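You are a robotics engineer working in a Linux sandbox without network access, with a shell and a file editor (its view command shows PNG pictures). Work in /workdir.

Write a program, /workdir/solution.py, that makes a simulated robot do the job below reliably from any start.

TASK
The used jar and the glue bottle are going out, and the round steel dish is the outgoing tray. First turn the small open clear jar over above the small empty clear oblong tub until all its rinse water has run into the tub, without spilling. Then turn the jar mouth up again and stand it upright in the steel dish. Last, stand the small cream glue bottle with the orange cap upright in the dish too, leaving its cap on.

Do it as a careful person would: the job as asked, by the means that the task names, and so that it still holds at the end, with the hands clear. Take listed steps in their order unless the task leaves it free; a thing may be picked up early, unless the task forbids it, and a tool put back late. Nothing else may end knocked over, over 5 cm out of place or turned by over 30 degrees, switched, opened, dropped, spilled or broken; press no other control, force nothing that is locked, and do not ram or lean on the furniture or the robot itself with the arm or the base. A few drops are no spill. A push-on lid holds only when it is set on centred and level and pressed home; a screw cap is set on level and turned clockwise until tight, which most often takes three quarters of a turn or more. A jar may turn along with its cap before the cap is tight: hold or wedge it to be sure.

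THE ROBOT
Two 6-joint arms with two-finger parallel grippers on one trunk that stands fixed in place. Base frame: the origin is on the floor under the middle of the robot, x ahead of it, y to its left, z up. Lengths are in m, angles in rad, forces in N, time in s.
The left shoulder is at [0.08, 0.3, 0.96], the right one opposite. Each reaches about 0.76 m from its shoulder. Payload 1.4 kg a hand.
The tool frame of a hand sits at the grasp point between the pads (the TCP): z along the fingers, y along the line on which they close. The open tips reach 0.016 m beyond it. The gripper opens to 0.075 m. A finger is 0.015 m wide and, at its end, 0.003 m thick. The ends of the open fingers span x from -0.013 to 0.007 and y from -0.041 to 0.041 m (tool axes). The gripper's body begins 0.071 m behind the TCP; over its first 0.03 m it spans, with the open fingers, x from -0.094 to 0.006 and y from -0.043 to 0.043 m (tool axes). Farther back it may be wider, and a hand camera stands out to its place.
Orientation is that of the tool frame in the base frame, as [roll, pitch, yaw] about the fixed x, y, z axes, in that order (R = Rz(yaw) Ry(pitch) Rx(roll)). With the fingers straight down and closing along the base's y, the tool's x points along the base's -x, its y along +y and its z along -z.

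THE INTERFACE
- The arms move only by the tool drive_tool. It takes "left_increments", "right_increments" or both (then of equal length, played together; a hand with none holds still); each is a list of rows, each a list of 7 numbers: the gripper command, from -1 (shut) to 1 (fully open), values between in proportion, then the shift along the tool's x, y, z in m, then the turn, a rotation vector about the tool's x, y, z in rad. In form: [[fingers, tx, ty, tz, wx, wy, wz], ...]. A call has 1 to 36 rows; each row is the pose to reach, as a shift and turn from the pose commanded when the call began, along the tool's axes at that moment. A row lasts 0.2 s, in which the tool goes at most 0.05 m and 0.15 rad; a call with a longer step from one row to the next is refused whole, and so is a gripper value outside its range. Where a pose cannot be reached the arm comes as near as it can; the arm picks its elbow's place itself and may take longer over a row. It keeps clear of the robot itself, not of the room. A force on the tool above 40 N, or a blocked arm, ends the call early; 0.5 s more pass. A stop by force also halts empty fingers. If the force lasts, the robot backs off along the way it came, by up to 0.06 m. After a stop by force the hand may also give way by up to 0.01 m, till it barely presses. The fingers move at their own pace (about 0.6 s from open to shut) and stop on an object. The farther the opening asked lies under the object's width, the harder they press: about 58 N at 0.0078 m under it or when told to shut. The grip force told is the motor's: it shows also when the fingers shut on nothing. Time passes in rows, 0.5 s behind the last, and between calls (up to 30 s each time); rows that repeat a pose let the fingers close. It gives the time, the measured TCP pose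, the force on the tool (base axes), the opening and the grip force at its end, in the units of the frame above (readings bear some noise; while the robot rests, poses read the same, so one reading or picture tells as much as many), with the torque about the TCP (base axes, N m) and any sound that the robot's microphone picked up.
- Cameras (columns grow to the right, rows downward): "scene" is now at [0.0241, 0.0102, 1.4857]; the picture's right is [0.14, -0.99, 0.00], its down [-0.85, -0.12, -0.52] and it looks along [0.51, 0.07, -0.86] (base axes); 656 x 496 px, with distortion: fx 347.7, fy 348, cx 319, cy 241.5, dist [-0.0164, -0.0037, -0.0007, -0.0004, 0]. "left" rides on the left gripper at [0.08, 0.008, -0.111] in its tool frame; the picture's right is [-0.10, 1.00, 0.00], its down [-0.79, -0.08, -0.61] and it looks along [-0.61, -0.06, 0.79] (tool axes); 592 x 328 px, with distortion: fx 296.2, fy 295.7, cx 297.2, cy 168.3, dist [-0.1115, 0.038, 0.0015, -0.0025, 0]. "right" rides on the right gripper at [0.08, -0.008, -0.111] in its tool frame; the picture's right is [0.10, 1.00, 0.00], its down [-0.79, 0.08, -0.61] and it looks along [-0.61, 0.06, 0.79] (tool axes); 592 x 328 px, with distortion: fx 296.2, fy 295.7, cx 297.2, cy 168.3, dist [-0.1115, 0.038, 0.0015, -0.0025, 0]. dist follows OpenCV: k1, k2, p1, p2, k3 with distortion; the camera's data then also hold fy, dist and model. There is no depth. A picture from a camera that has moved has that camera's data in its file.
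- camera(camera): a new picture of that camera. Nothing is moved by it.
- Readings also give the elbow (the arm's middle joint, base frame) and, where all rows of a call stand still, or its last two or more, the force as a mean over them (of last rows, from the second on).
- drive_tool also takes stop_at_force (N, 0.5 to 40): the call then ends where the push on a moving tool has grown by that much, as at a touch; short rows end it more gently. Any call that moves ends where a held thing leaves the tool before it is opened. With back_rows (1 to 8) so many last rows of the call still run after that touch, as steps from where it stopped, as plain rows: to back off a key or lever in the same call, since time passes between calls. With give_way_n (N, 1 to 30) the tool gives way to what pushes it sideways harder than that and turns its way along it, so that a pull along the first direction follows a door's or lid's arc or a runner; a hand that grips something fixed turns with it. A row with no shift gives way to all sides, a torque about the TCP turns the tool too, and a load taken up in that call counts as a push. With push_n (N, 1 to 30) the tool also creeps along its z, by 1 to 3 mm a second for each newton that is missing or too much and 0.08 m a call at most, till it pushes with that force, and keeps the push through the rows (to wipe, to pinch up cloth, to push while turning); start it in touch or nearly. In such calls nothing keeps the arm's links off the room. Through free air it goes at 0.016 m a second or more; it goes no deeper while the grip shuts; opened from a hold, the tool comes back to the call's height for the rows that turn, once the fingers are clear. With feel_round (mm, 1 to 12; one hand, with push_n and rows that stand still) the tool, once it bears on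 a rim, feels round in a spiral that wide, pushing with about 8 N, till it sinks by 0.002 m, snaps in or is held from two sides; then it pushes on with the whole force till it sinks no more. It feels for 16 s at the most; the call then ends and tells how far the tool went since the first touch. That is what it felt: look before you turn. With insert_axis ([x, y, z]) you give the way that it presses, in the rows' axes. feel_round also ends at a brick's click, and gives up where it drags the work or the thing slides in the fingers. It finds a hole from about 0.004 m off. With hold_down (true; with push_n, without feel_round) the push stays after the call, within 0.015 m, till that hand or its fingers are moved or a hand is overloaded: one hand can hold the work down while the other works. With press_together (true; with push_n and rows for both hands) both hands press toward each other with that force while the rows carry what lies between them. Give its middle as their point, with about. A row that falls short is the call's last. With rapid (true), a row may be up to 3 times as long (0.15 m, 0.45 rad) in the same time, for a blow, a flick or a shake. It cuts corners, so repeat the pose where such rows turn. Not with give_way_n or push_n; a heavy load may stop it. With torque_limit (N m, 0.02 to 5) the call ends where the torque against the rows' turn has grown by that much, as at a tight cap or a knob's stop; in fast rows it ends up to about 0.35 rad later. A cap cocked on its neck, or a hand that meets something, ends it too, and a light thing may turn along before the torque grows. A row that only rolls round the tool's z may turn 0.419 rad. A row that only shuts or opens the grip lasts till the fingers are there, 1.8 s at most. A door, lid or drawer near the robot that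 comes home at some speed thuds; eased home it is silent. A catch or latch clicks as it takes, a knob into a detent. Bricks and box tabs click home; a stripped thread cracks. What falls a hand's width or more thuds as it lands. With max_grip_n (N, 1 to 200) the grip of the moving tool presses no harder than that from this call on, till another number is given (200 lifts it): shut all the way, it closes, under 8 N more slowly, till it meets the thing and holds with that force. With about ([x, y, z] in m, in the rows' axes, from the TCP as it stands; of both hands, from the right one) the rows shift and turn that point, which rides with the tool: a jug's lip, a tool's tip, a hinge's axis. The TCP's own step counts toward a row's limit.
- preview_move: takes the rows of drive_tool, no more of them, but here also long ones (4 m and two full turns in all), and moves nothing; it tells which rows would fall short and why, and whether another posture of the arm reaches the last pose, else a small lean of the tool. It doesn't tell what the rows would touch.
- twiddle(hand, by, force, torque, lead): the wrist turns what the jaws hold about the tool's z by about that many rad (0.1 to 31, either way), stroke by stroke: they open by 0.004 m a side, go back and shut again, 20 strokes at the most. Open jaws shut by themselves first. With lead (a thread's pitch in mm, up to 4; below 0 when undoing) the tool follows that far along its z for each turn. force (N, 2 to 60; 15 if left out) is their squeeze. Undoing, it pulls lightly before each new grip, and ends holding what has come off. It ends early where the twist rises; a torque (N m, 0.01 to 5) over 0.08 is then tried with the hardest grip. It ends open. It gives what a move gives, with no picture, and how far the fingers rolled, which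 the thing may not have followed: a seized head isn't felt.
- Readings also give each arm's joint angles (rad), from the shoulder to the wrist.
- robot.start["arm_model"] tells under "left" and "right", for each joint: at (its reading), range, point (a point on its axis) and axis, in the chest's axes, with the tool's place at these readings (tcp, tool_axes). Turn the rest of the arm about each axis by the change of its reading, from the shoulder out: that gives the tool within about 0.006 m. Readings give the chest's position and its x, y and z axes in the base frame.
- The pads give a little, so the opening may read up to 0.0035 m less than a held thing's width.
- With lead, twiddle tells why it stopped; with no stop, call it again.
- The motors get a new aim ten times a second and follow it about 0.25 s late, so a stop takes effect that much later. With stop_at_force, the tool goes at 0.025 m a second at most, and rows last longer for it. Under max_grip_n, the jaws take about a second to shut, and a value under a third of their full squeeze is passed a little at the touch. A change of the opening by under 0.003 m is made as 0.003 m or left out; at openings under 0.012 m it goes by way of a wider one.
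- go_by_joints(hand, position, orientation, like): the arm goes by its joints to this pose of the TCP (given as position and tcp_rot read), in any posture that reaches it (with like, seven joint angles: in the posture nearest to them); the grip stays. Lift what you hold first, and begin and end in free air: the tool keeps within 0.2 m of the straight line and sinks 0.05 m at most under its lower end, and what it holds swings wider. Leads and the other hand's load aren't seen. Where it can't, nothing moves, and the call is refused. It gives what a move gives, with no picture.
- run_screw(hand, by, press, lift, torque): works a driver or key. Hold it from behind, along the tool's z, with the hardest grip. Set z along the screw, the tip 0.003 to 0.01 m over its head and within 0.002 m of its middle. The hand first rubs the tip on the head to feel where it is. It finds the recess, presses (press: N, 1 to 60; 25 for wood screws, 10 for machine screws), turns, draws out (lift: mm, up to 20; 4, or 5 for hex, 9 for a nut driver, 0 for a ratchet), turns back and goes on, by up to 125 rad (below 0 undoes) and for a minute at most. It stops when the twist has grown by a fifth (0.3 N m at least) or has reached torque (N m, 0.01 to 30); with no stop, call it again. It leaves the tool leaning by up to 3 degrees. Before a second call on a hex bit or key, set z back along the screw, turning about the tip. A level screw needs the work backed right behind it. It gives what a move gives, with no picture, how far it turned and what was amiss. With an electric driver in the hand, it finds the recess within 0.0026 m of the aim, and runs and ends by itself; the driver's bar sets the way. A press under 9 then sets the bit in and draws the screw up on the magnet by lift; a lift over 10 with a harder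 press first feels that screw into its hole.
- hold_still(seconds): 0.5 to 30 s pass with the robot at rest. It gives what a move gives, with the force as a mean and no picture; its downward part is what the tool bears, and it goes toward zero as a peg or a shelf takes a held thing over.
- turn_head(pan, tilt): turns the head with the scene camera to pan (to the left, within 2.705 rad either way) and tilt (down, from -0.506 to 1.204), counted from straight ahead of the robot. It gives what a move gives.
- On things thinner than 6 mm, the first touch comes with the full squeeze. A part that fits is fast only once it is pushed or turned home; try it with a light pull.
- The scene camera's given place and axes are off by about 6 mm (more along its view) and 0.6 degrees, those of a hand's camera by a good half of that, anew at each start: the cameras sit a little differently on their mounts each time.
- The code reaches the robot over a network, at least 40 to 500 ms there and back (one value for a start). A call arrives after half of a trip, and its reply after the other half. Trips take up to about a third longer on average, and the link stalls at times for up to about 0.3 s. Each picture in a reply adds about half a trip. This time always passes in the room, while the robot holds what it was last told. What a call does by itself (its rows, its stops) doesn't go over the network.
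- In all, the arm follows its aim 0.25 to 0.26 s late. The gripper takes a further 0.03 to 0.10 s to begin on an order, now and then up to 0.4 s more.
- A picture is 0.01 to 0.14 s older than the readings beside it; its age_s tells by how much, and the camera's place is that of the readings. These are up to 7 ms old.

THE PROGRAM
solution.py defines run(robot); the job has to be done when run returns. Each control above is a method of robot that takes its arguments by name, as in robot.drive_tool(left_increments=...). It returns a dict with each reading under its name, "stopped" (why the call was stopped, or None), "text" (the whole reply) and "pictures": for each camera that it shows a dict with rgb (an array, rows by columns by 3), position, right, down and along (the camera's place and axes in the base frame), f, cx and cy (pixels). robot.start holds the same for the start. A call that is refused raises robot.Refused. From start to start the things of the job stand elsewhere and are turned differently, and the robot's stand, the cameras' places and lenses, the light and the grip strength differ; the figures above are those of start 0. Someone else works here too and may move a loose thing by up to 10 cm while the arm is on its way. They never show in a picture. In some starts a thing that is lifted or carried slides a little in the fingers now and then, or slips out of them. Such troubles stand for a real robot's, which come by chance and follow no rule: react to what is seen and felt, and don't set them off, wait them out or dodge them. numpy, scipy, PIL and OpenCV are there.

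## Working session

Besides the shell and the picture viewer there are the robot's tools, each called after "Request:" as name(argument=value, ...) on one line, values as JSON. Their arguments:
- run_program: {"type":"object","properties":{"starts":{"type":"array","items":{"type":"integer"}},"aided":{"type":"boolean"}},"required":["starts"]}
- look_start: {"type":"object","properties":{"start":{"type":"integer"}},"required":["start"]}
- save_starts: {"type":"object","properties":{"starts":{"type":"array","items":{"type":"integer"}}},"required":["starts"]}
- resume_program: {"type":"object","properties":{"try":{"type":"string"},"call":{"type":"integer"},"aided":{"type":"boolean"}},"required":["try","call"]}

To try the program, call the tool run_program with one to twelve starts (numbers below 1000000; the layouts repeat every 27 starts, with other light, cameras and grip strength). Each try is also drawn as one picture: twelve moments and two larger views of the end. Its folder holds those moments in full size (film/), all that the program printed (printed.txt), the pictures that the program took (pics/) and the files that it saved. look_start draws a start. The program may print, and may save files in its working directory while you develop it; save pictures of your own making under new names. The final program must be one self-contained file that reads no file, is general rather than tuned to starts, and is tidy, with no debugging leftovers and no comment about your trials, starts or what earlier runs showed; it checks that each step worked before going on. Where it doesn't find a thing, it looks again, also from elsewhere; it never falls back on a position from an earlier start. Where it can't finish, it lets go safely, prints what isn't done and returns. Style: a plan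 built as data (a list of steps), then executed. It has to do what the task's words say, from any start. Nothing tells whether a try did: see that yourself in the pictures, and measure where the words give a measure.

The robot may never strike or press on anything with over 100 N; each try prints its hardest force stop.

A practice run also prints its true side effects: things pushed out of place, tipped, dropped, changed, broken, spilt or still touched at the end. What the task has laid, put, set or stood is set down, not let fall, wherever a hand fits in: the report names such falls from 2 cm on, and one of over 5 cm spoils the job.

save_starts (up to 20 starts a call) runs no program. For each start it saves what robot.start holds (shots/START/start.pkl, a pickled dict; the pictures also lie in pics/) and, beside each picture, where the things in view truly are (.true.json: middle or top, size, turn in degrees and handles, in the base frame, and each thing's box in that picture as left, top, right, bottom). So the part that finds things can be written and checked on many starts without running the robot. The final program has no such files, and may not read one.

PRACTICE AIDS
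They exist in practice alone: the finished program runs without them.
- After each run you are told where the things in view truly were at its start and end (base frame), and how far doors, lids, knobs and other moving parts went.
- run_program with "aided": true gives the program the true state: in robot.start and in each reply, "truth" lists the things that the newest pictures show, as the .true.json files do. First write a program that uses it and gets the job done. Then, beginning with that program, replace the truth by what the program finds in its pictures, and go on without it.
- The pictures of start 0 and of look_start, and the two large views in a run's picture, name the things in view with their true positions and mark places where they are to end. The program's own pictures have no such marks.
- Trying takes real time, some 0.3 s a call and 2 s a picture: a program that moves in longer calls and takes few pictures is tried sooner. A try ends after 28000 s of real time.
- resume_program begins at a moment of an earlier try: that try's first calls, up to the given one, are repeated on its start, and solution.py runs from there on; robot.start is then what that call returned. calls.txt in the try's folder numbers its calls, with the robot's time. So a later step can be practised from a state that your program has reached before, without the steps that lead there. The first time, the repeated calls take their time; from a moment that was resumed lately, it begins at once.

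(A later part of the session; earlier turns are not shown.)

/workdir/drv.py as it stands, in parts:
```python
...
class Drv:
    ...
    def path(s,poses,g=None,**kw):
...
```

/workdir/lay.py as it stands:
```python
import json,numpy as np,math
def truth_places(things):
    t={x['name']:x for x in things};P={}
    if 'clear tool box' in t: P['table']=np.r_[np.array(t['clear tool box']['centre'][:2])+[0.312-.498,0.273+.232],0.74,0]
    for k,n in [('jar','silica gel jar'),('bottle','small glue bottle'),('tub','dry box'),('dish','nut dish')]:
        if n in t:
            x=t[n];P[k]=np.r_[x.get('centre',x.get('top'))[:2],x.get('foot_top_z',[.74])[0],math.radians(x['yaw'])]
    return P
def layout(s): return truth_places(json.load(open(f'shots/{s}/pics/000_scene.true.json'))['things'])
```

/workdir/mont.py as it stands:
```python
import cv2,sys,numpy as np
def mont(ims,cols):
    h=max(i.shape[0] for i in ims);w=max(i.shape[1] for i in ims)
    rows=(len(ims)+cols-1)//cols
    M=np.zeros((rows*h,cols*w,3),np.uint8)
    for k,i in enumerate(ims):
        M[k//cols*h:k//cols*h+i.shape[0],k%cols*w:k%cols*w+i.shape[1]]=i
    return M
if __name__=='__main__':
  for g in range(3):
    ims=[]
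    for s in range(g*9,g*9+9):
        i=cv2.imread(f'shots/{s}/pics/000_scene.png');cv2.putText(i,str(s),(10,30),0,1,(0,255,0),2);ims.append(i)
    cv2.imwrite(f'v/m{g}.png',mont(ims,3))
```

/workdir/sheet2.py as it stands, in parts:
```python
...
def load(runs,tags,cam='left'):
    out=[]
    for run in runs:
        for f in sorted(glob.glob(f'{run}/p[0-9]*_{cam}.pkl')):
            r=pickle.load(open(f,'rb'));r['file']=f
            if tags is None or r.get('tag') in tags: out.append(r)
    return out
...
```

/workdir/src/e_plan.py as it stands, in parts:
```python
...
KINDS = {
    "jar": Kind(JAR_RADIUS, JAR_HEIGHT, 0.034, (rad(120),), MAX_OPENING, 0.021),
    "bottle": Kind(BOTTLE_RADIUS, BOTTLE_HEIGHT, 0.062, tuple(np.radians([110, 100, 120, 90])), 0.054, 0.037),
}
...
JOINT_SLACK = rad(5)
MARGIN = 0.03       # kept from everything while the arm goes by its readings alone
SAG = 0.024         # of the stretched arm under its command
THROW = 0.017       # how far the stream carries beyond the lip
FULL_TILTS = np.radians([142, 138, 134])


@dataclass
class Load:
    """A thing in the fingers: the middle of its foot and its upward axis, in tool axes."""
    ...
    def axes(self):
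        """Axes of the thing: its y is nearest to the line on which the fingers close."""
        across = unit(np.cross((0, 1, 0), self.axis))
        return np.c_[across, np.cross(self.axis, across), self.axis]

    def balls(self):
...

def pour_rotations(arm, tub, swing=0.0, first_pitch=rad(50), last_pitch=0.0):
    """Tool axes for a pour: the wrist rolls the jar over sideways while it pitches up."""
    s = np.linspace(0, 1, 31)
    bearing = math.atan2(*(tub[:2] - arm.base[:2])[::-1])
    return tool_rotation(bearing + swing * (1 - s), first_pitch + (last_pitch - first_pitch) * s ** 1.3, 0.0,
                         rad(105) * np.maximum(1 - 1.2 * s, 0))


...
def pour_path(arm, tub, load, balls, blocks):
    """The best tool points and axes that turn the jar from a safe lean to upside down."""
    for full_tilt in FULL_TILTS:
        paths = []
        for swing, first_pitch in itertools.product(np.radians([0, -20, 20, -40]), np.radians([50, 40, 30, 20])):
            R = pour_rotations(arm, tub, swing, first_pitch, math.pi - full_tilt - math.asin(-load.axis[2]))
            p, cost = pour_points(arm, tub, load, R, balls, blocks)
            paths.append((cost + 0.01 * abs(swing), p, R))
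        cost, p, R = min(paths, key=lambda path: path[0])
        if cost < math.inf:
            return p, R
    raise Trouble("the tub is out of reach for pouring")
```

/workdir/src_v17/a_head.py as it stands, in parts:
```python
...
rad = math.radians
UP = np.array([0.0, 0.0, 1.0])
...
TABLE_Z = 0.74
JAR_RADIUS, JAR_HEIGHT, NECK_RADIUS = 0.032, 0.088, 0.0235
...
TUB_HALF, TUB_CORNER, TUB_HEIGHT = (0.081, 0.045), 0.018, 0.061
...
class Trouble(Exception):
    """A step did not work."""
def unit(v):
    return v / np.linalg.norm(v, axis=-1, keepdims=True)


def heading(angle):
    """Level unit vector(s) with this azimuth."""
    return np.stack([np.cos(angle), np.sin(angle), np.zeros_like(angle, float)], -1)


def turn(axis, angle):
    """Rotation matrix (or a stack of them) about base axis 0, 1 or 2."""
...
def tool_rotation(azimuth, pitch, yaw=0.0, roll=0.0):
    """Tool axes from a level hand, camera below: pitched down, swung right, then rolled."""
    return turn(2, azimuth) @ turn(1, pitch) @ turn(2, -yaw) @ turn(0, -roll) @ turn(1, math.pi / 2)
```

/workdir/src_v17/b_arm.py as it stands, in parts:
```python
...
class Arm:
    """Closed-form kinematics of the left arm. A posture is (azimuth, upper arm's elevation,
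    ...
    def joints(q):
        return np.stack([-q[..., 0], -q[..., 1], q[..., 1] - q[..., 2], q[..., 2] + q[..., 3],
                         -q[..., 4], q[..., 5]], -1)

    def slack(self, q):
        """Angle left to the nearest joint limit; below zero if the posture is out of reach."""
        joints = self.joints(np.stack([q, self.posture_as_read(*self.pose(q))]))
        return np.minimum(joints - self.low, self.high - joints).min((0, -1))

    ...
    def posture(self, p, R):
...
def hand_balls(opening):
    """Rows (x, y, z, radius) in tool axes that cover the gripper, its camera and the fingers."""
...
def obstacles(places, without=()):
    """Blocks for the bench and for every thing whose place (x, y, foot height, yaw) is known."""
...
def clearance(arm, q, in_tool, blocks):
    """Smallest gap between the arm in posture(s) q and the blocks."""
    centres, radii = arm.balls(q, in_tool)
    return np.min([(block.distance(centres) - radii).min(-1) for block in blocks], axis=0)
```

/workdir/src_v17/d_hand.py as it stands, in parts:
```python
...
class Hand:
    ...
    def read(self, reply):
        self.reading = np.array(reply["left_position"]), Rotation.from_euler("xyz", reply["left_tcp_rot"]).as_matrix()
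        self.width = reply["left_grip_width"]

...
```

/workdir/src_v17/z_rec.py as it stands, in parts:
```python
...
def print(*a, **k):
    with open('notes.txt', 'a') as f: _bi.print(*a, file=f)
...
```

```bash
cd /workdir; export OMP_NUM_THREADS=1 OPENBLAS_NUM_THREADS=1; python3 - <<'E'
def sub(f,a,b):
    s=open('src/'+f).read();assert s.count(a)==1,(f,a);open('src/'+f,'w').write(s.replace(a,b))
sub('e_plan.py','''                         rad(105) * np.maximum(1 - 1.2 * s, 0))''','''                         (rad(105) - 0.5 * max(swing, 0)) * np.maximum(1 - 1.2 * s, 0))''')
sub('e_plan.py','''np.radians([0, -20, 20, -40]), np.radians([50, 40, 30, 20])''','''SWINGS, FIRST_PITCHES''')
sub('e_plan.py','''FULL_TILTS = np.radians([142, 138, 134])
''','''FULL_TILTS = np.radians([142, 138, 134])
SWINGS, FIRST_PITCHES = np.radians([-20, 0, 15, 30, 45]), np.radians([50, 40, 32, 25, 20])
''')
E
cat > t39.py <<'E'
"""pour planner under random perturbations"""
from dv import *
import dv
from lay import layout
st=pickle.load(open('shots/4/start.pkl','rb'));arm=Arm(st)
D=np.degrees
def one(s):
    rng=np.random.default_rng(s);K=KINDS['jar'];pj=K.pitches[0];res=[]
    for trial in range(8):
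      P=layout(s);P['tub'][:2]+=rng.normal(size=2)*.008+(.004,0);P['table'][:2]+=rng.normal(size=2)*.006;bl=obstacles(P,['jar'])
      arm.offsets[3:]=rad(3)*rng.normal(size=3);slide=rng.uniform(-.008,.016);rot=rng.uniform(-5,6)
      R=tool_rotation(0.,pj)
      L=Load('jar',R.T@(-UP*(K.grip_height+slide)),turn(1,rad(rot))@R.T@UP);B=np.vstack([hand_balls(.063),L.balls()])
      try:
        t0=time.time();p,Rs=pour_path(arm,P['tub'],L,B,bl);t0=time.time()-t0;t=D(np.arccos((Rs@L.axis)[:,2]));lipz=(p+Rs@(L.foot+.088*L.axis))[:,2]-NECK_RADIUS*np.sin(np.radians(t))-.801-SAG
        q=arm.posture(p,Rs);sw=D(np.arctan2(Rs[0,1,2],Rs[0,0,2])-np.arctan2(Rs[-1,1,2],Rs[-1,0,2]))
        res.append((t[0],t[-1],lipz[(t>78)&(t<108)].max()*1000,D(q[:,1]-q[:,2]).min(),sw,t0,np.diff(t).min()))
      except Trouble as e: res.append([np.nan]*7)
    r=np.array(res)
    return f'{s:2d} r {np.linalg.norm((P["tub"][:3]-arm.base)[:2]):.2f} fails {np.isnan(r[:,0]).sum()} t0 {np.nanmin(r[:,0]):.0f}-{np.nanmax(r[:,0]):.0f} t1 {np.nanmin(r[:,1]):.0f} h {np.nanmedian(r[:,2]):.0f} {np.nanmax(r[:,2]):.0f} bend {np.nanmin(r[:,3]):.0f} sw {np.nanmin(r[:,4]):.0f}..{np.nanmax(r[:,4]):.0f} cpu {np.nanmax(r[:,5]):.1f} dt {np.nanmin(r[:,6]):.1f}'
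from multiprocessing import Pool
for o in Pool(2).map(one,range(27)): print(o)
E
python3 t39.py
```

```text
 0 r 0.69 fails 4 t0 65-67 t1 142 h 73 86 bend 29 sw 15..30 cpu 1.9 dt 1.8
 1 r 0.63 fails 0 t0 50-59 t1 142 h 76 86 bend 41 sw 0..15 cpu 1.8 dt 2.1
 2 r 0.65 fails 0 t0 55-63 t1 142 h 74 84 bend 38 sw 0..30 cpu 1.4 dt 2.1
 3 r 0.66 fails 0 t0 52-68 t1 142 h 75 167 bend 26 sw 15..30 cpu 1.8 dt 2.0
 4 r 0.64 fails 0 t0 55-60 t1 142 h 73 90 bend 42 sw 0..15 cpu 1.9 dt 2.1
 5 r 0.59 fails 0 t0 43-55 t1 138 h 77 95 bend 43 sw 0..15 cpu 3.8 dt 2.2
 6 r 0.69 fails 2 t0 59-65 t1 142 h 76 82 bend 32 sw 15..15 cpu 1.8 dt 1.8
 7 r 0.57 fails 0 t0 40-43 t1 138 h 76 83 bend 54 sw 0..0 cpu 3.5 dt 2.4
 8 r 0.62 fails 0 t0 49-59 t1 142 h 68 78 bend 37 sw 0..15 cpu 1.8 dt 2.2
 9 r 0.61 fails 1 t0 48-56 t1 138 h 85 167 bend 44 sw -0..0 cpu 3.5 dt 2.0
10 r 0.58 fails 0 t0 40-48 t1 138 h 72 84 bend 49 sw 0..0 cpu 3.8 dt 2.4
11 r 0.63 fails 0 t0 49-61 t1 142 h 72 88 bend 44 sw 0..15 cpu 1.9 dt 2.1
12 r 0.59 fails 0 t0 40-48 t1 138 h 83 89 bend 46 sw 0..0 cpu 3.5 dt 2.4
13 r 0.70 fails 4 t0 65-65 t1 142 h 67 76 bend 24 sw 15..15 cpu 1.9 dt 1.7
14 r 0.64 fails 0 t0 49-61 t1 138 h 74 84 bend 40 sw 0..15 cpu 3.7 dt 2.2
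15 r 0.62 fails 0 t0 48-55 t1 142 h 65 84 bend 42 sw 0..15 cpu 1.9 dt 2.4
16 r 0.59 fails 0 t0 43-58 t1 138 h 82 90 bend 56 sw 15..15 cpu 3.6 dt 2.2
17 r 0.66 fails 0 t0 59-65 t1 142 h 71 78 bend 39 sw 0..15 cpu 1.7 dt 1.9
18 r 0.63 fails 0 t0 52-63 t1 142 h 72 83 bend 39 sw 0..30 cpu 1.7 dt 2.2
19 r 0.60 fails 0 t0 41-49 t1 138 h 77 89 bend 41 sw 0..0 cpu 3.2 dt 2.4
20 r 0.64 fails 0 t0 49-60 t1 142 h 69 84 bend 42 sw 0..15 cpu 1.7 dt 2.0
21 r 0.61 fails 0 t0 52-67 t1 142 h 77 107 bend 48 sw 15..30 cpu 1.7 dt 1.8
22 r 0.69 fails 2 t0 64-68 t1 142 h 71 78 bend 31 sw 15..30 cpu 1.6 dt 1.8
23 r 0.63 fails 0 t0 49-55 t1 142 h 77 84 bend 42 sw 0..0 cpu 1.9 dt 2.2
24 r 0.61 fails 0 t0 48-55 t1 142 h 70 83 bend 46 sw 0..0 cpu 1.9 dt 2.4
25 r 0.63 fails 0 t0 54-60 t1 142 h 63 82 bend 40 sw 0..15 cpu 1.7 dt 2.1
26 r 0.60 fails 0 t0 40-63 t1 138 h 77 89 bend 45 sw 0..30 cpu 3.2 dt 2.1
```

```bash
cd /workdir; export OMP_NUM_THREADS=1 OPENBLAS_NUM_THREADS=1; cat > t40.py <<'E'
from dv import *
from lay import layout
st=pickle.load(open('shots/4/start.pkl','rb'));arm=Arm(st)
D=np.degrees
for s in (0,6,13,22): print(s,layout(s)['tub'],layout(s)['table'])
P=layout(13);tub=P['tub'];bl=obstacles(P,['jar']);R=tool_rotation(0.,rad(120));L=Load('jar',R.T@(-UP*.034),R.T@UP);B=np.vstack([hand_balls(.063),L.balls()])
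phis=np.arange(120,271,15);psis=np.arange(-150,1,15)
for tau in (55,65,80,95,110):
    print('tilt',tau,'rows phi, cols psi',psis,'entries bend/height')
    for phi in phis:
        o=f'{phi:4d} '
        for psi in psis:
            R=turn(2,rad(phi))@turn(1,rad(tau))@turn(2,rad(psi))@L.axes().T
            ax=R@L.axis;lip=R@L.foot+JAR_HEIGHT*ax+NECK_RADIUS*unit(ax*ax[2]-UP);p=np.r_[tub[:2]-lip[:2]-THROW*ax[:2],-lip[2]]
            hs=np.arange(.03,.16,.006);col=p+(.801+hs)[:,None]*UP;q=arm.posture(col+SAG*UP,R)
            ok=(arm.slack(q)>JOINT_SLACK)&(clearance(arm,arm.posture(col,R),B,bl)>MARGIN)
            o+=f" {D(arm.joints(q)[ok.argmax(),2]):3.0f}/{hs[ok.argmax()]*1000:3.0f}" if ok.any() else '    .   '
        if '/' in o: print(o)
R=pour_rotations(arm,tub,rad(15),rad(20),rad(8));A=R@L.axes();print(np.round(D(Rotation.from_matrix(A[::3]).as_euler('ZYZ'))))
E
python3 t40.py
```

```text
0 [ 0.67  -0.032  0.74  -2.077] [0.362 0.223 0.74  0.   ]
6 [ 0.605 -0.095  0.74  -0.332] [0.312 0.223 0.74  0.   ]
13 [ 0.667 -0.037  0.74   2.478] [0.362 0.223 0.74  0.   ]
22 [ 0.646 -0.053  0.74  -1.606] [0.362 0.223 0.74  0.   ]
tilt 55 rows phi, cols psi [-150 -135 -120 -105  -90  -75  -60  -45  -30  -15    0] entries bend/height
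tilt 65 rows phi, cols psi [-150 -135 -120 -105  -90  -75  -60  -45  -30  -15    0] entries bend/height
 195     .       .       .       .     30/ 78    .       .       .       .       .       .   
 210     .       .       .     27/ 66    .       .       .       .       .       .       .   
tilt 80 rows phi, cols psi [-150 -135 -120 -105  -90  -75  -60  -45  -30  -15    0] entries bend/height
 180     .       .       .       .     20/ 72  23/ 84    .       .       .       .       .   
 195     .       .       .     32/ 66  39/ 72  40/ 90    .       .       .       .       .   
 210     .       .     27/ 54  41/ 66  46/ 72  46/ 90    .       .       .       .       .   
 225     .       .     25/ 54  41/ 66  47/ 78  46/ 96    .       .       .       .       .   
 240     .       .       .     32/ 66  41/ 78  40/102  27/126    .       .       .       .   
tilt 95 rows phi, cols psi [-150 -135 -120 -105  -90  -75  -60  -45  -30  -15    0] entries bend/height
 180     .       .     26/ 54  29/ 66  25/ 72  20/120    .       .       .       .       .   
 195     .     26/ 54  38/ 54  42/ 66  41/ 72  36/ 96  27/144    .       .       .       .   
 210     .     27/ 48  42/ 54  48/ 66  47/ 72  42/ 90  32/132    .       .       .       .   
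 225     .       .     39/ 54  47/ 66  47/ 72  41/ 90  28/132    .       .       .       .   
 240     .       .     24/ 54  40/ 66  40/ 72  29/ 90    .       .       .       .       .   
tilt 110 rows phi, cols psi [-150 -135 -120 -105  -90  -75  -60  -45  -30  -15    0] entries bend/height
 165   29/ 72  28/ 72  22/ 72    .       .       .       .       .       .       .       .   
 180   34/ 72  40/ 72  40/ 72  35/ 72  25/108    .       .       .       .       .       .   
 195   33/ 72  43/ 72  47/ 72  45/ 66  40/ 96  30/138    .       .       .       .       .   
 210   22/ 72  41/ 72  48/ 66  49/ 66  44/ 84  36/126    .       .       .       .       .   
 225     .     30/ 72  43/ 66  45/ 66  42/ 84  34/120    .       .       .       .       .   
 240     .       .     28/ 66  31/ 66  24/ 72  20/156    .       .       .       .       .   
[[-162.   69.  -94.]
 [-165.   75. -104.]
 [-168.   82. -113.]
 [-172.   88. -122.]
 [-177.   93. -132.]
 [ 177.   99. -142.]
 [ 171.  103. -153.]
 [ 164.  106. -164.]
 [ 156.  109. -176.]
 [ 152.  110.  180.]
 [ 151.  112. -180.]]
```

```bash
cd /workdir; export OMP_NUM_THREADS=1 OPENBLAS_NUM_THREADS=1; python3 - <<'E'
s=open('src/e_plan.py').read()
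a=s.index('def pour_rotations')
s=s[:a]+'''def pour_rotations(arm, spot, swing=0.0, first_pitch=rad(50), last_pitch=0.0):
    """Tool axes for a pour: the wrist rolls the jar over sideways while it pitches up."""
    s = np.linspace(0, 1, 31)
    bearing = math.atan2(*(spot[:2] - arm.base[:2])[::-1])
    return tool_rotation(bearing + swing * (1 - s), first_pitch + (last_pitch - first_pitch) * s ** 1.3, 0.0,
                         (rad(105) - swing / 2) * np.maximum(1 - 1.2 * s, 0))


def pour_points(arm, spot, load, R, balls, blocks):
    """The commanded points that aim the stream at a spot in the tub, from as low as is safe,
    while the tool turns through R; and a cost, which is endless if the arm can't do that."""
    axis = R @ load.axis
    tilt = np.arccos(axis[:, 2])
    if tilt[0] > SAFE_TILT:
        return None, math.inf
    lip = R @ load.foot + JAR_HEIGHT * axis + NECK_RADIUS * unit(axis * axis[:, 2:] - UP)
    throw = np.interp(tilt, np.radians([60, 88]), (0, THROW))[:, None] * axis
    p = np.c_[spot[:2] - (lip + throw)[:, :2], -lip[:, 2]]
    heights = TABLE_Z + TUB_HEIGHT + np.arange(0.03, 0.19, 0.006)
    columns = p[:, None] + heights[:, None] * UP
    fits = arm.slack(arm.posture(columns + SAG * UP, R[:, None])) > JOINT_SLACK
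    if fits.any(1).all():
        fits &= clearance(arm, arm.posture(columns, R[:, None]), balls, blocks) > MARGIN
    height = np.pad(heights[fits.argmax(1)], 3, "edge")
    height = np.convolve(np.lib.stride_tricks.sliding_window_view(height, 3).max(1), np.ones(5) / 5, "valid")
    p[:, 2] += height + SAG
    q = arm.posture(p, R)
    if not fits.any(1).all() or arm.slack(q).min() < rad(2):
        return None, math.inf
    flowing, bend = (tilt > rad(75)) & (tilt < rad(112)), arm.joints(q)[:, 2].min()
    return p, height[flowing].mean() + 0.02 * tilt[0] + 0.15 * math.exp(-bend / rad(12))


def pour_path(arm, tub, load, balls, blocks):
    """The best tool points and axes that turn the jar from a safe lean to upside down,
    aiming at the middle of the tub or a little toward one of its ends."""
    for full_tilt in FULL_TILTS:
        paths = []
        for along, swing, first_pitch in itertools.product((0, -0.026, 0.026), SWINGS, FIRST_PITCHES):
            spot = tub[:3] + along * heading(tub[3])
            R = pour_rotations(arm, spot, swing, first_pitch, math.pi - full_tilt - math.asin(-load.axis[2]))
            p, cost = pour_points(arm, spot, load, R, balls, blocks)
            paths.append((cost + 0.01 * swing + 0.3 * abs(along), p, R))
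        cost, p, R = min(paths, key=lambda path: path[0])
        if cost < math.inf:
            return p, R
    raise Trouble("the tub is out of reach for pouring")


'''
s=s.replace('''SWINGS, FIRST_PITCHES = np.radians([-20, 0, 15, 30, 45]), np.radians([50, 40, 32, 25, 20])''','''SAFE_TILT = rad(68)     # up to which no water runs out
SWINGS, FIRST_PITCHES = np.radians([0, 15, 30]), np.radians([50, 40, 32, 26, 21, 17])''')
open('src/e_plan.py','w').write(s)
E
python3 t39.py
```

```text
 0 r 0.69 fails 3 t0 64-68 t1 142 h 74 88 bend 29 sw 15..30 cpu 1.4 dt 1.8
 1 r 0.63 fails 0 t0 49-59 t1 142 h 76 86 bend 46 sw 0..15 cpu 2.7 dt 2.2
 2 r 0.65 fails 0 t0 55-59 t1 142 h 74 84 bend 38 sw 0..15 cpu 2.8 dt 2.1
 3 r 0.66 fails 0 t0 48-67 t1 142 h 73 83 bend 36 sw 0..30 cpu 2.9 dt 2.0
 4 r 0.64 fails 0 t0 50-56 t1 142 h 73 90 bend 42 sw 0..0 cpu 3.0 dt 2.1
 5 r 0.59 fails 0 t0 40-50 t1 142 h 74 86 bend 45 sw -0..15 cpu 2.8 dt 2.4
 6 r 0.69 fails 1 t0 56-65 t1 142 h 67 78 bend 38 sw 0..15 cpu 2.1 dt 1.8
 7 r 0.57 fails 0 t0 40-43 t1 138 h 76 83 bend 59 sw 0..0 cpu 3.3 dt 2.4
 8 r 0.62 fails 0 t0 49-55 t1 142 h 66 78 bend 40 sw -0..0 cpu 3.0 dt 2.2
 9 r 0.61 fails 0 t0 41-63 t1 138 h 82 84 bend 49 sw 0..15 cpu 2.9 dt 2.2
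10 r 0.58 fails 0 t0 40-43 t1 138 h 72 84 bend 54 sw 0..0 cpu 2.8 dt 2.4
11 r 0.63 fails 0 t0 48-55 t1 142 h 71 86 bend 41 sw 0..15 cpu 3.2 dt 2.2
12 r 0.59 fails 0 t0 40-58 t1 138 h 83 89 bend 51 sw 0..15 cpu 2.9 dt 2.3
13 r 0.70 fails 1 t0 59-65 t1 142 h 70 76 bend 36 sw 15..30 cpu 1.1 dt 1.8
14 r 0.64 fails 0 t0 49-59 t1 142 h 75 89 bend 40 sw 0..15 cpu 2.8 dt 2.2
15 r 0.62 fails 0 t0 48-55 t1 142 h 65 84 bend 45 sw 0..0 cpu 3.0 dt 2.4
16 r 0.59 fails 0 t0 40-54 t1 138 h 82 90 bend 54 sw 0..30 cpu 2.8 dt 2.1
17 r 0.66 fails 0 t0 55-64 t1 142 h 71 80 bend 36 sw 0..15 cpu 2.1 dt 1.9
18 r 0.63 fails 0 t0 49-59 t1 142 h 72 84 bend 38 sw 0..15 cpu 2.7 dt 2.2
19 r 0.60 fails 0 t0 41-50 t1 142 h 77 89 bend 44 sw 0..0 cpu 2.9 dt 2.4
20 r 0.64 fails 0 t0 49-56 t1 142 h 70 84 bend 41 sw 0..0 cpu 2.8 dt 2.0
21 r 0.61 fails 0 t0 50-66 t1 142 h 75 83 bend 52 sw 15..30 cpu 2.9 dt 2.0
22 r 0.69 fails 0 t0 60-68 t1 142 h 69 83 bend 29 sw 15..15 cpu 1.8 dt 2.0
23 r 0.63 fails 0 t0 48-50 t1 142 h 77 84 bend 41 sw 0..0 cpu 3.0 dt 2.4
24 r 0.61 fails 0 t0 41-50 t1 142 h 70 83 bend 44 sw 0..0 cpu 2.9 dt 2.4
25 r 0.63 fails 0 t0 49-60 t1 142 h 61 82 bend 45 sw 0..15 cpu 2.8 dt 2.1
26 r 0.60 fails 0 t0 40-57 t1 138 h 77 89 bend 50 sw 0..30 cpu 3.2 dt 2.3
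```

```bash
cd /workdir; export OMP_NUM_THREADS=1 OPENBLAS_NUM_THREADS=1; python3 - <<'E'
def sub(f,a,b):
    s=open('src/'+f).read();assert s.count(a)==1,(f,a);open('src/'+f,'w').write(s.replace(a,b))
sub('e_plan.py','''    aiming at the middle of the tub or a little toward one of its ends."""
    for full_tilt in FULL_TILTS:''','''    aiming at the middle of the tub or a little toward one of its ends; at need a little short of it."""
    for short, full_tilt in itertools.product((0, 0.008, 0.016), FULL_TILTS):''')
sub('e_plan.py','''spot = tub[:3] + along * heading(tub[3])''','''spot = tub[:3] + along * heading(tub[3]) + short * unit(arm.base - tub[:3])''')
E
sed -i 's/for trial in range(8)/for trial in range(24)/; s/range(27))/(0,6,13,22,7,10))/' t39.py; python3 t39.py
```

```text
 0 r 0.69 fails 0 t0 64-68 t1 142 h 73 89 bend 22 sw 15..30 cpu 1.6 dt 1.8
 6 r 0.68 fails 0 t0 55-68 t1 142 h 74 101 bend 38 sw 0..15 cpu 7.2 dt 1.8
13 r 0.70 fails 0 t0 55-68 t1 142 h 73 83 bend 26 sw 0..30 cpu 1.4 dt 1.8
22 r 0.69 fails 0 t0 60-68 t1 142 h 67 84 bend 29 sw 15..30 cpu 1.8 dt 1.8
 7 r 0.57 fails 0 t0 40-44 t1 138 h 70 84 bend 55 sw 0..0 cpu 3.3 dt 2.4
10 r 0.57 fails 0 t0 40-43 t1 134 h 70 86 bend 51 sw 0..0 cpu 3.4 dt 2.4
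```

```bash
cd /workdir && ls && cat build.sh && wc -l src/*.py && cat src/a_head.py src/b_arm.py
```

```text
__pycache__
build.sh
cam.py
crop.py
cues.py
cues2.py
dl.py
dm.py
drv.py
ds.py
dv.py
err.py
ex.sh
grid.py
inhand.pkl
inhand.py
k1.py
kin.py
lay.py
lg.py
ls_run.py
mont.py
offsets.pkl
ov.py
pics
pr.py
probe1.py
probe2.py
probe3.py
runs
sd.py
sheet.py
sheet2.py
shots
sightings.pkl
sm.py
solution.py
src
src_v15
src_v16
src_v17
start0
t1.py
t10.py
t11.py
t12.py
t13.py
t14.py
t15.py
t16.py
t17.py
t18.py
t19.py
t2.py
t20.py
t21.py
t22.py
t23.py
t24.py
t25.py
t26.py
t27.py
t28.py
t3.py
t30.py
t31.py
t32.py
t33.py
t34.py
t35.py
t36.py
t37.py
t38.py
t39.py
t4.py
t40.py
t5.py
t6.py
t7.py
t8.py
t9.py
tab.py
tc.py
v
#!/bin/bash
cd /workdir/src; out=../solution.py; : > $out
for f in "$@"; do cat $f.py >> $out; done
python3 -m py_compile $out && wc -l $out
   73 src/a_head.py
  177 src/b_arm.py
  140 src/c_eyes.py
  208 src/c_see.py
  176 src/c_see_old.py
   58 src/c_shapes.py
   22 src/c_stub.py
   83 src/d_hand.py
  186 src/e_plan.py
  151 src/f_aid.py
  334 src/f_job.py
    8 src/x_carry.py
   20 src/y_exp.py
  102 src/z_rec.py
 1738 total
"""Empty the rinse jar into the tub, then stand the jar and the glue bottle in the steel dish.

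The left arm does the work. The head camera finds the things on the table, the hand camera
measures them again from close by before every grasp, pour and set-down, and each move is
checked against a model of the arm and of what stands on the table.
"""
import copy
import itertools
import math
from dataclasses import dataclass, replace

import cv2
import numpy as np
from scipy.optimize import least_squares
from scipy.spatial.transform import Rotation

rad = math.radians
UP = np.array([0.0, 0.0, 1.0])

# Sizes of the things, in m.
TABLE_Z = 0.74
JAR_RADIUS, JAR_HEIGHT, NECK_RADIUS = 0.032, 0.088, 0.0235
RING_RADIUS, RING_HEIGHT = 0.027, 0.070          # the white collar under the jar's neck
BOTTLE_RADIUS, BOTTLE_HEIGHT, CAP_RADIUS = 0.017, 0.113, 0.015
DISH_RADIUS, DISH_HEIGHT, DISH_FLOOR_RADIUS, DISH_FLOOR_Z = 0.074, 0.042, 0.062, 0.754
TUB_HALF, TUB_CORNER, TUB_HEIGHT = (0.081, 0.045), 0.018, 0.061
MAX_OPENING = 0.075


class Trouble(Exception):
    """A step did not work."""


def unit(v):
    return v / np.linalg.norm(v, axis=-1, keepdims=True)


def heading(angle):
    """Level unit vector(s) with this azimuth."""
    return np.stack([np.cos(angle), np.sin(angle), np.zeros_like(angle, float)], -1)


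def turn(axis, angle):
    """Rotation matrix (or a stack of them) about base axis 0, 1 or 2."""
    angle = np.asarray(angle, float)
    i, j = (axis + 1) % 3, (axis + 2) % 3
    R = np.zeros(angle.shape + (3, 3))
    R[..., axis, axis] = 1
    R[..., i, i] = R[..., j, j] = np.cos(angle)
    R[..., j, i], R[..., i, j] = np.sin(angle), -np.sin(angle)
    return R


def rotvec(R):
    return Rotation.from_matrix(R).as_rotvec()


def uprighting(axis):
    """The smallest rotation that stands this axis upright."""
    return Rotation.align_vectors([UP], [axis])[0].as_matrix()


def lattice(spread, step):
    """All rows within +- spread, no more than step apart."""
    ticks = [np.linspace(-s, s, 1 + 2 * math.ceil(s / (d + 1e-9))) for s, d in zip(spread, step)]
    return np.stack(np.meshgrid(*ticks), -1).reshape(-1, len(ticks))


def tool_rotation(azimuth, pitch, yaw=0.0, roll=0.0):
    """Tool axes from a level hand, camera below: pitched down, swung right, then rolled."""
    return turn(2, azimuth) @ turn(1, pitch) @ turn(2, -yaw) @ turn(0, -roll) @ turn(1, math.pi / 2)


# ---------------------------------------------------------------------------- arm and room

class Arm:
    """Closed-form kinematics of the left arm. A posture is (azimuth, upper arm's elevation,
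    forearm's elevation, wrist pitch, wrist yaw, roll). The true posture differs from the one that
    is read by offsets at the wrist; the tool point is read right in the posture of rest."""

    def __init__(self, start):
        model = start["arm_model"]["left"]
        live = [i for i, (low, high) in enumerate(model["range"]) if low < high]
        at = np.array(model["at"])[live]
        points = np.array(model["point"])[live] + start["chest position"]
        tcp, axes = np.add(model["tcp"], start["chest position"]), np.array(model["tool_axes"]).T
        wrist = points[5] + axes[:, 2] * ((points[4] - points[5]) @ axes[:, 2])
        self.base, self.wrist_in_tool = points[0], axes.T @ (wrist - tcp)
        azimuth = math.atan2(*(points[3] - self.base)[1::-1])
        plane = [(heading(azimuth) @ (p - self.base), p[2]) for p in (*points[1:4], wrist)]
        links = np.diff(plane, axis=0)
        self.shoulder, self.lengths = plane[0], np.linalg.norm(links, axis=1)
        rise = np.arctan2(links[:, 1], links[:, 0])
        self.rest = np.array([azimuth, rise[0], rise[1], -rise[2], math.pi / 2 - at[4], at[5]])
        self.low, self.high = (np.array(model["range"])[live] + (rad(1), rad(-1))).T - at + self.joints(self.rest)
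        self.low[2] = rad(15)   # a straight elbow upsets the force reading
        self.offsets = np.zeros(6)

    @staticmethod
    def joints(q):
        return np.stack([-q[..., 0], -q[..., 1], q[..., 1] - q[..., 2], q[..., 2] + q[..., 3],
                         -q[..., 4], q[..., 5]], -1)

    def slack(self, q):
        """Angle left to the nearest joint limit; below zero if the posture is out of reach."""
        joints = self.joints(np.stack([q, self.posture_as_read(*self.pose(q))]))
        return np.minimum(joints - self.low, self.high - joints).min((0, -1))

    def within_limits(self, p, R):
        """The tool axes nearest to R in which the arm reaches p."""
        q = self.posture(p, R)
        if self.slack(q) > 0:
            return R
        changes = lattice(np.radians([20, 4]), np.radians([0.5, 1]))
        options = tool_rotation(q[0], q[3] + changes[:, 0], q[4], q[5] + changes[:, 1])
        sizes = np.where(self.slack(self.posture(p, options)) > 0, np.linalg.norm(changes, axis=1), math.inf)
        if sizes.min() == math.inf:
            raise Trouble("the place is out of reach")
        return options[sizes.argmin()]

    def drift(self):
        return self.pose(self.rest + self.offsets)[0] - self.pose(self.rest)[0]

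    def true_pose(self, p, R):
        p, R = self.pose(self.posture(p, R) + self.offsets)
        return p - self.drift(), R

    def posture_as_read(self, p, R):
        return self.posture(p + self.drift(), R) - self.offsets

    def posture(self, p, R):
        wrist = p + R @ self.wrist_in_tool
        out = wrist - self.base
        azimuth = np.arctan2(out[..., 1], out[..., 0])
        z = (turn(2, -azimuth) @ R)[..., 2]
        pitch, yaw = np.arctan2(-z[..., 2], z[..., 0]), np.arcsin(np.clip(-z[..., 1], -1, 1))
        rest = np.swapaxes(tool_rotation(azimuth, pitch, yaw), -1, -2) @ R
        upper, fore, hand = self.lengths
        ahead = np.hypot(out[..., 0], out[..., 1]) - hand * np.cos(pitch) - self.shoulder[0]
        above = wrist[..., 2] + hand * np.sin(pitch) - self.shoulder[1]
        bend = np.arccos(np.clip((ahead ** 2 + above ** 2 - upper ** 2 - fore ** 2) / (2 * upper * fore), -1, 1))
        rise = np.arctan2(above, ahead) + np.arctan2(fore * np.sin(bend), upper + fore * np.cos(bend))
        roll = -np.arctan2(rest[..., 1, 0], rest[..., 0, 0])
        return np.stack(np.broadcast_arrays(azimuth, rise, rise - bend, pitch, yaw, roll), -1)

    def chain(self, q):
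        """Elbow, end of the forearm and wrist centre."""
        along = heading(q[..., 0])
        point = self.base * (1, 1, 0) + along * self.shoulder[0] + UP * self.shoulder[1]
        points = []
        for length, rise in zip(self.lengths, (q[..., 1:2], q[..., 2:3], -q[..., 3:4])):
            point = point + length * (along * np.cos(rise) + UP * np.sin(rise))
            points.append(point)
        return points

    def pose(self, q):
        R = tool_rotation(q[..., 0], q[..., 3], q[..., 4], q[..., 5])
        return self.chain(q)[2] - R @ self.wrist_in_tool, R

    def balls(self, q, in_tool):
        """Centres and radii of balls that cover the forearm, the wrist and those given in tool axes."""
        elbow, end, wrist = self.chain(q)
        p, R = self.pose(q)
        back = (turn(2, q[..., 0]) @ turn(1, q[..., 3]))[..., 2]
        arm = [(elbow + end) / 2, (elbow + 3 * end) / 4, end, wrist + 0.03 * back, wrist + 0.065 * back]
        hand = p[..., None, :] + in_tool[:, :3] @ np.swapaxes(R, -1, -2)
        return np.concatenate([np.stack(arm, -2), hand], -2), np.r_[[0.042] * len(arm), in_tool[:, 3]]


def hand_balls(opening):
    """Rows (x, y, z, radius) in tool axes that cover the gripper, its camera and the fingers."""
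    balls = [(-0.044, 0, z, 0.033) for z in (-0.115, -0.14, -0.166)]
    balls += [(x, y, -0.078, 0.014) for x in (-0.082, -0.044, -0.004) for y in (-0.031, 0, 0.031)]
    balls += [(0.08, 0.008, -0.111, 0.02), (0.05, 0.005, -0.113, 0.009), (0.02, 0.003, -0.115, 0.009)]
    finger = [(-0.009, 0.002, 0.012, 0.004), (0.004, 0.002, 0.012, 0.004),
              (-0.013, 0.005, -0.006, 0.005), (0.005, 0.005, -0.006, 0.005),
              (-0.024, 0.006, -0.024, 0.006), (0.005, 0.005, -0.024, 0.006), (0.003, 0.012, -0.026, 0.007),
              (-0.038, 0.006, -0.038, 0.006), (-0.036, 0.016, -0.044, 0.007), (0.003, 0.021, -0.044, 0.008),
              (0.005, 0.006, -0.044, 0.007), (-0.058, 0.008, -0.050, 0.007), (-0.073, 0.008, -0.056, 0.007)]
    finger += [(x, y, -0.059, 0.008) for x in (-0.087, -0.055, -0.025, 0.004) for y in (0.008, 0.023)]
    balls += [(x, side * (opening / 2 + y), z, r) for x, y, z, r in finger for side in (-1, 1)]
    return np.array(balls)


@dataclass
class Block:
    """An upright prism with rounded corners; with a hole, a round wall."""
    centre: np.ndarray
    half: tuple
    top: float
    yaw: float = 0.0
    corner: float = 0.0
    bottom: float = 0.0
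    hole: float = 0.0

    def distance(self, points):
        level = (points[..., :2] - self.centre[:2]) @ turn(2, self.yaw)[:2, :2]
        over = np.abs(level) - self.half + self.corner
        side = np.linalg.norm(np.maximum(over, 0), axis=-1) + np.minimum(over.max(-1), 0) - self.corner
        if self.hole:
            side = np.maximum(side, self.hole - np.linalg.norm(level, axis=-1))
        height = np.maximum(points[..., 2] - self.top, self.bottom - points[..., 2])
        return np.hypot(np.maximum(side, 0), np.maximum(height, 0)) + np.minimum(np.maximum(side, height), 0)


def drum(centre, radius, top, **more):
    return Block(centre, (radius, radius), top, corner=radius, **more)


# What is fixed at this bench, as x range, y range and top, from the table's near left corner.
FIXTURES = {
    "table": ((0.0, 0.86), (-1.5, 0.0), TABLE_Z),
    "wall": ((-1.0, 2.0), (0.235, 1.0), 3.0),
    "nozzle pack": ((0.32, 0.41), (-0.122, -0.068), 0.76),
    "filament box": ((0.42, 0.70), (-0.13, -0.07), 0.96),
    "printer base": ((0.475, 0.80), (-0.375, -0.125), 0.80),
    "printer frame": ((0.55, 0.80), (-0.375, -0.11), 1.25),
    "tool box": ((0.02, 0.355), (-0.70, -0.382), 0.88),
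    "mailer": ((0.07, 0.29), (-0.55, -0.415), 1.05),
}
CHEST = Block(np.zeros(2), (0.16, 0.46), 0.905, bottom=0.85)


def obstacles(places, without=()):
    """Blocks for the bench and for every thing whose place (x, y, foot height, yaw) is known."""
    corner = places["table"]
    blocks = [CHEST]
    for xs, ys, top in FIXTURES.values():
        middle = corner[:3] + turn(2, corner[3]) @ (np.mean(xs), np.mean(ys), 0)
        blocks.append(Block(middle, (np.ptp(xs) / 2, np.ptp(ys) / 2), top, corner[3]))
    for name, place in places.items():
        if name in without:
            continue
        if name == "jar":
            blocks += [drum(place, JAR_RADIUS, place[2] + 0.06), drum(place, RING_RADIUS, place[2] + JAR_HEIGHT)]
        elif name == "bottle":
            blocks.append(drum(place, BOTTLE_RADIUS, place[2] + BOTTLE_HEIGHT))
        elif name == "dish":
            blocks.append(drum(place, DISH_RADIUS, TABLE_Z + DISH_HEIGHT, hole=DISH_RADIUS - 0.006))
        elif name == "tub":
            blocks.append(Block(place, TUB_HALF, TABLE_Z + TUB_HEIGHT, place[3], TUB_CORNER))
    return blocks


def clearance(arm, q, in_tool, blocks):
    """Smallest gap between the arm in posture(s) q and the blocks."""
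    centres, radii = arm.balls(q, in_tool)
    return np.min([(block.distance(centres) - radii).min(-1) for block in blocks], axis=0)
```

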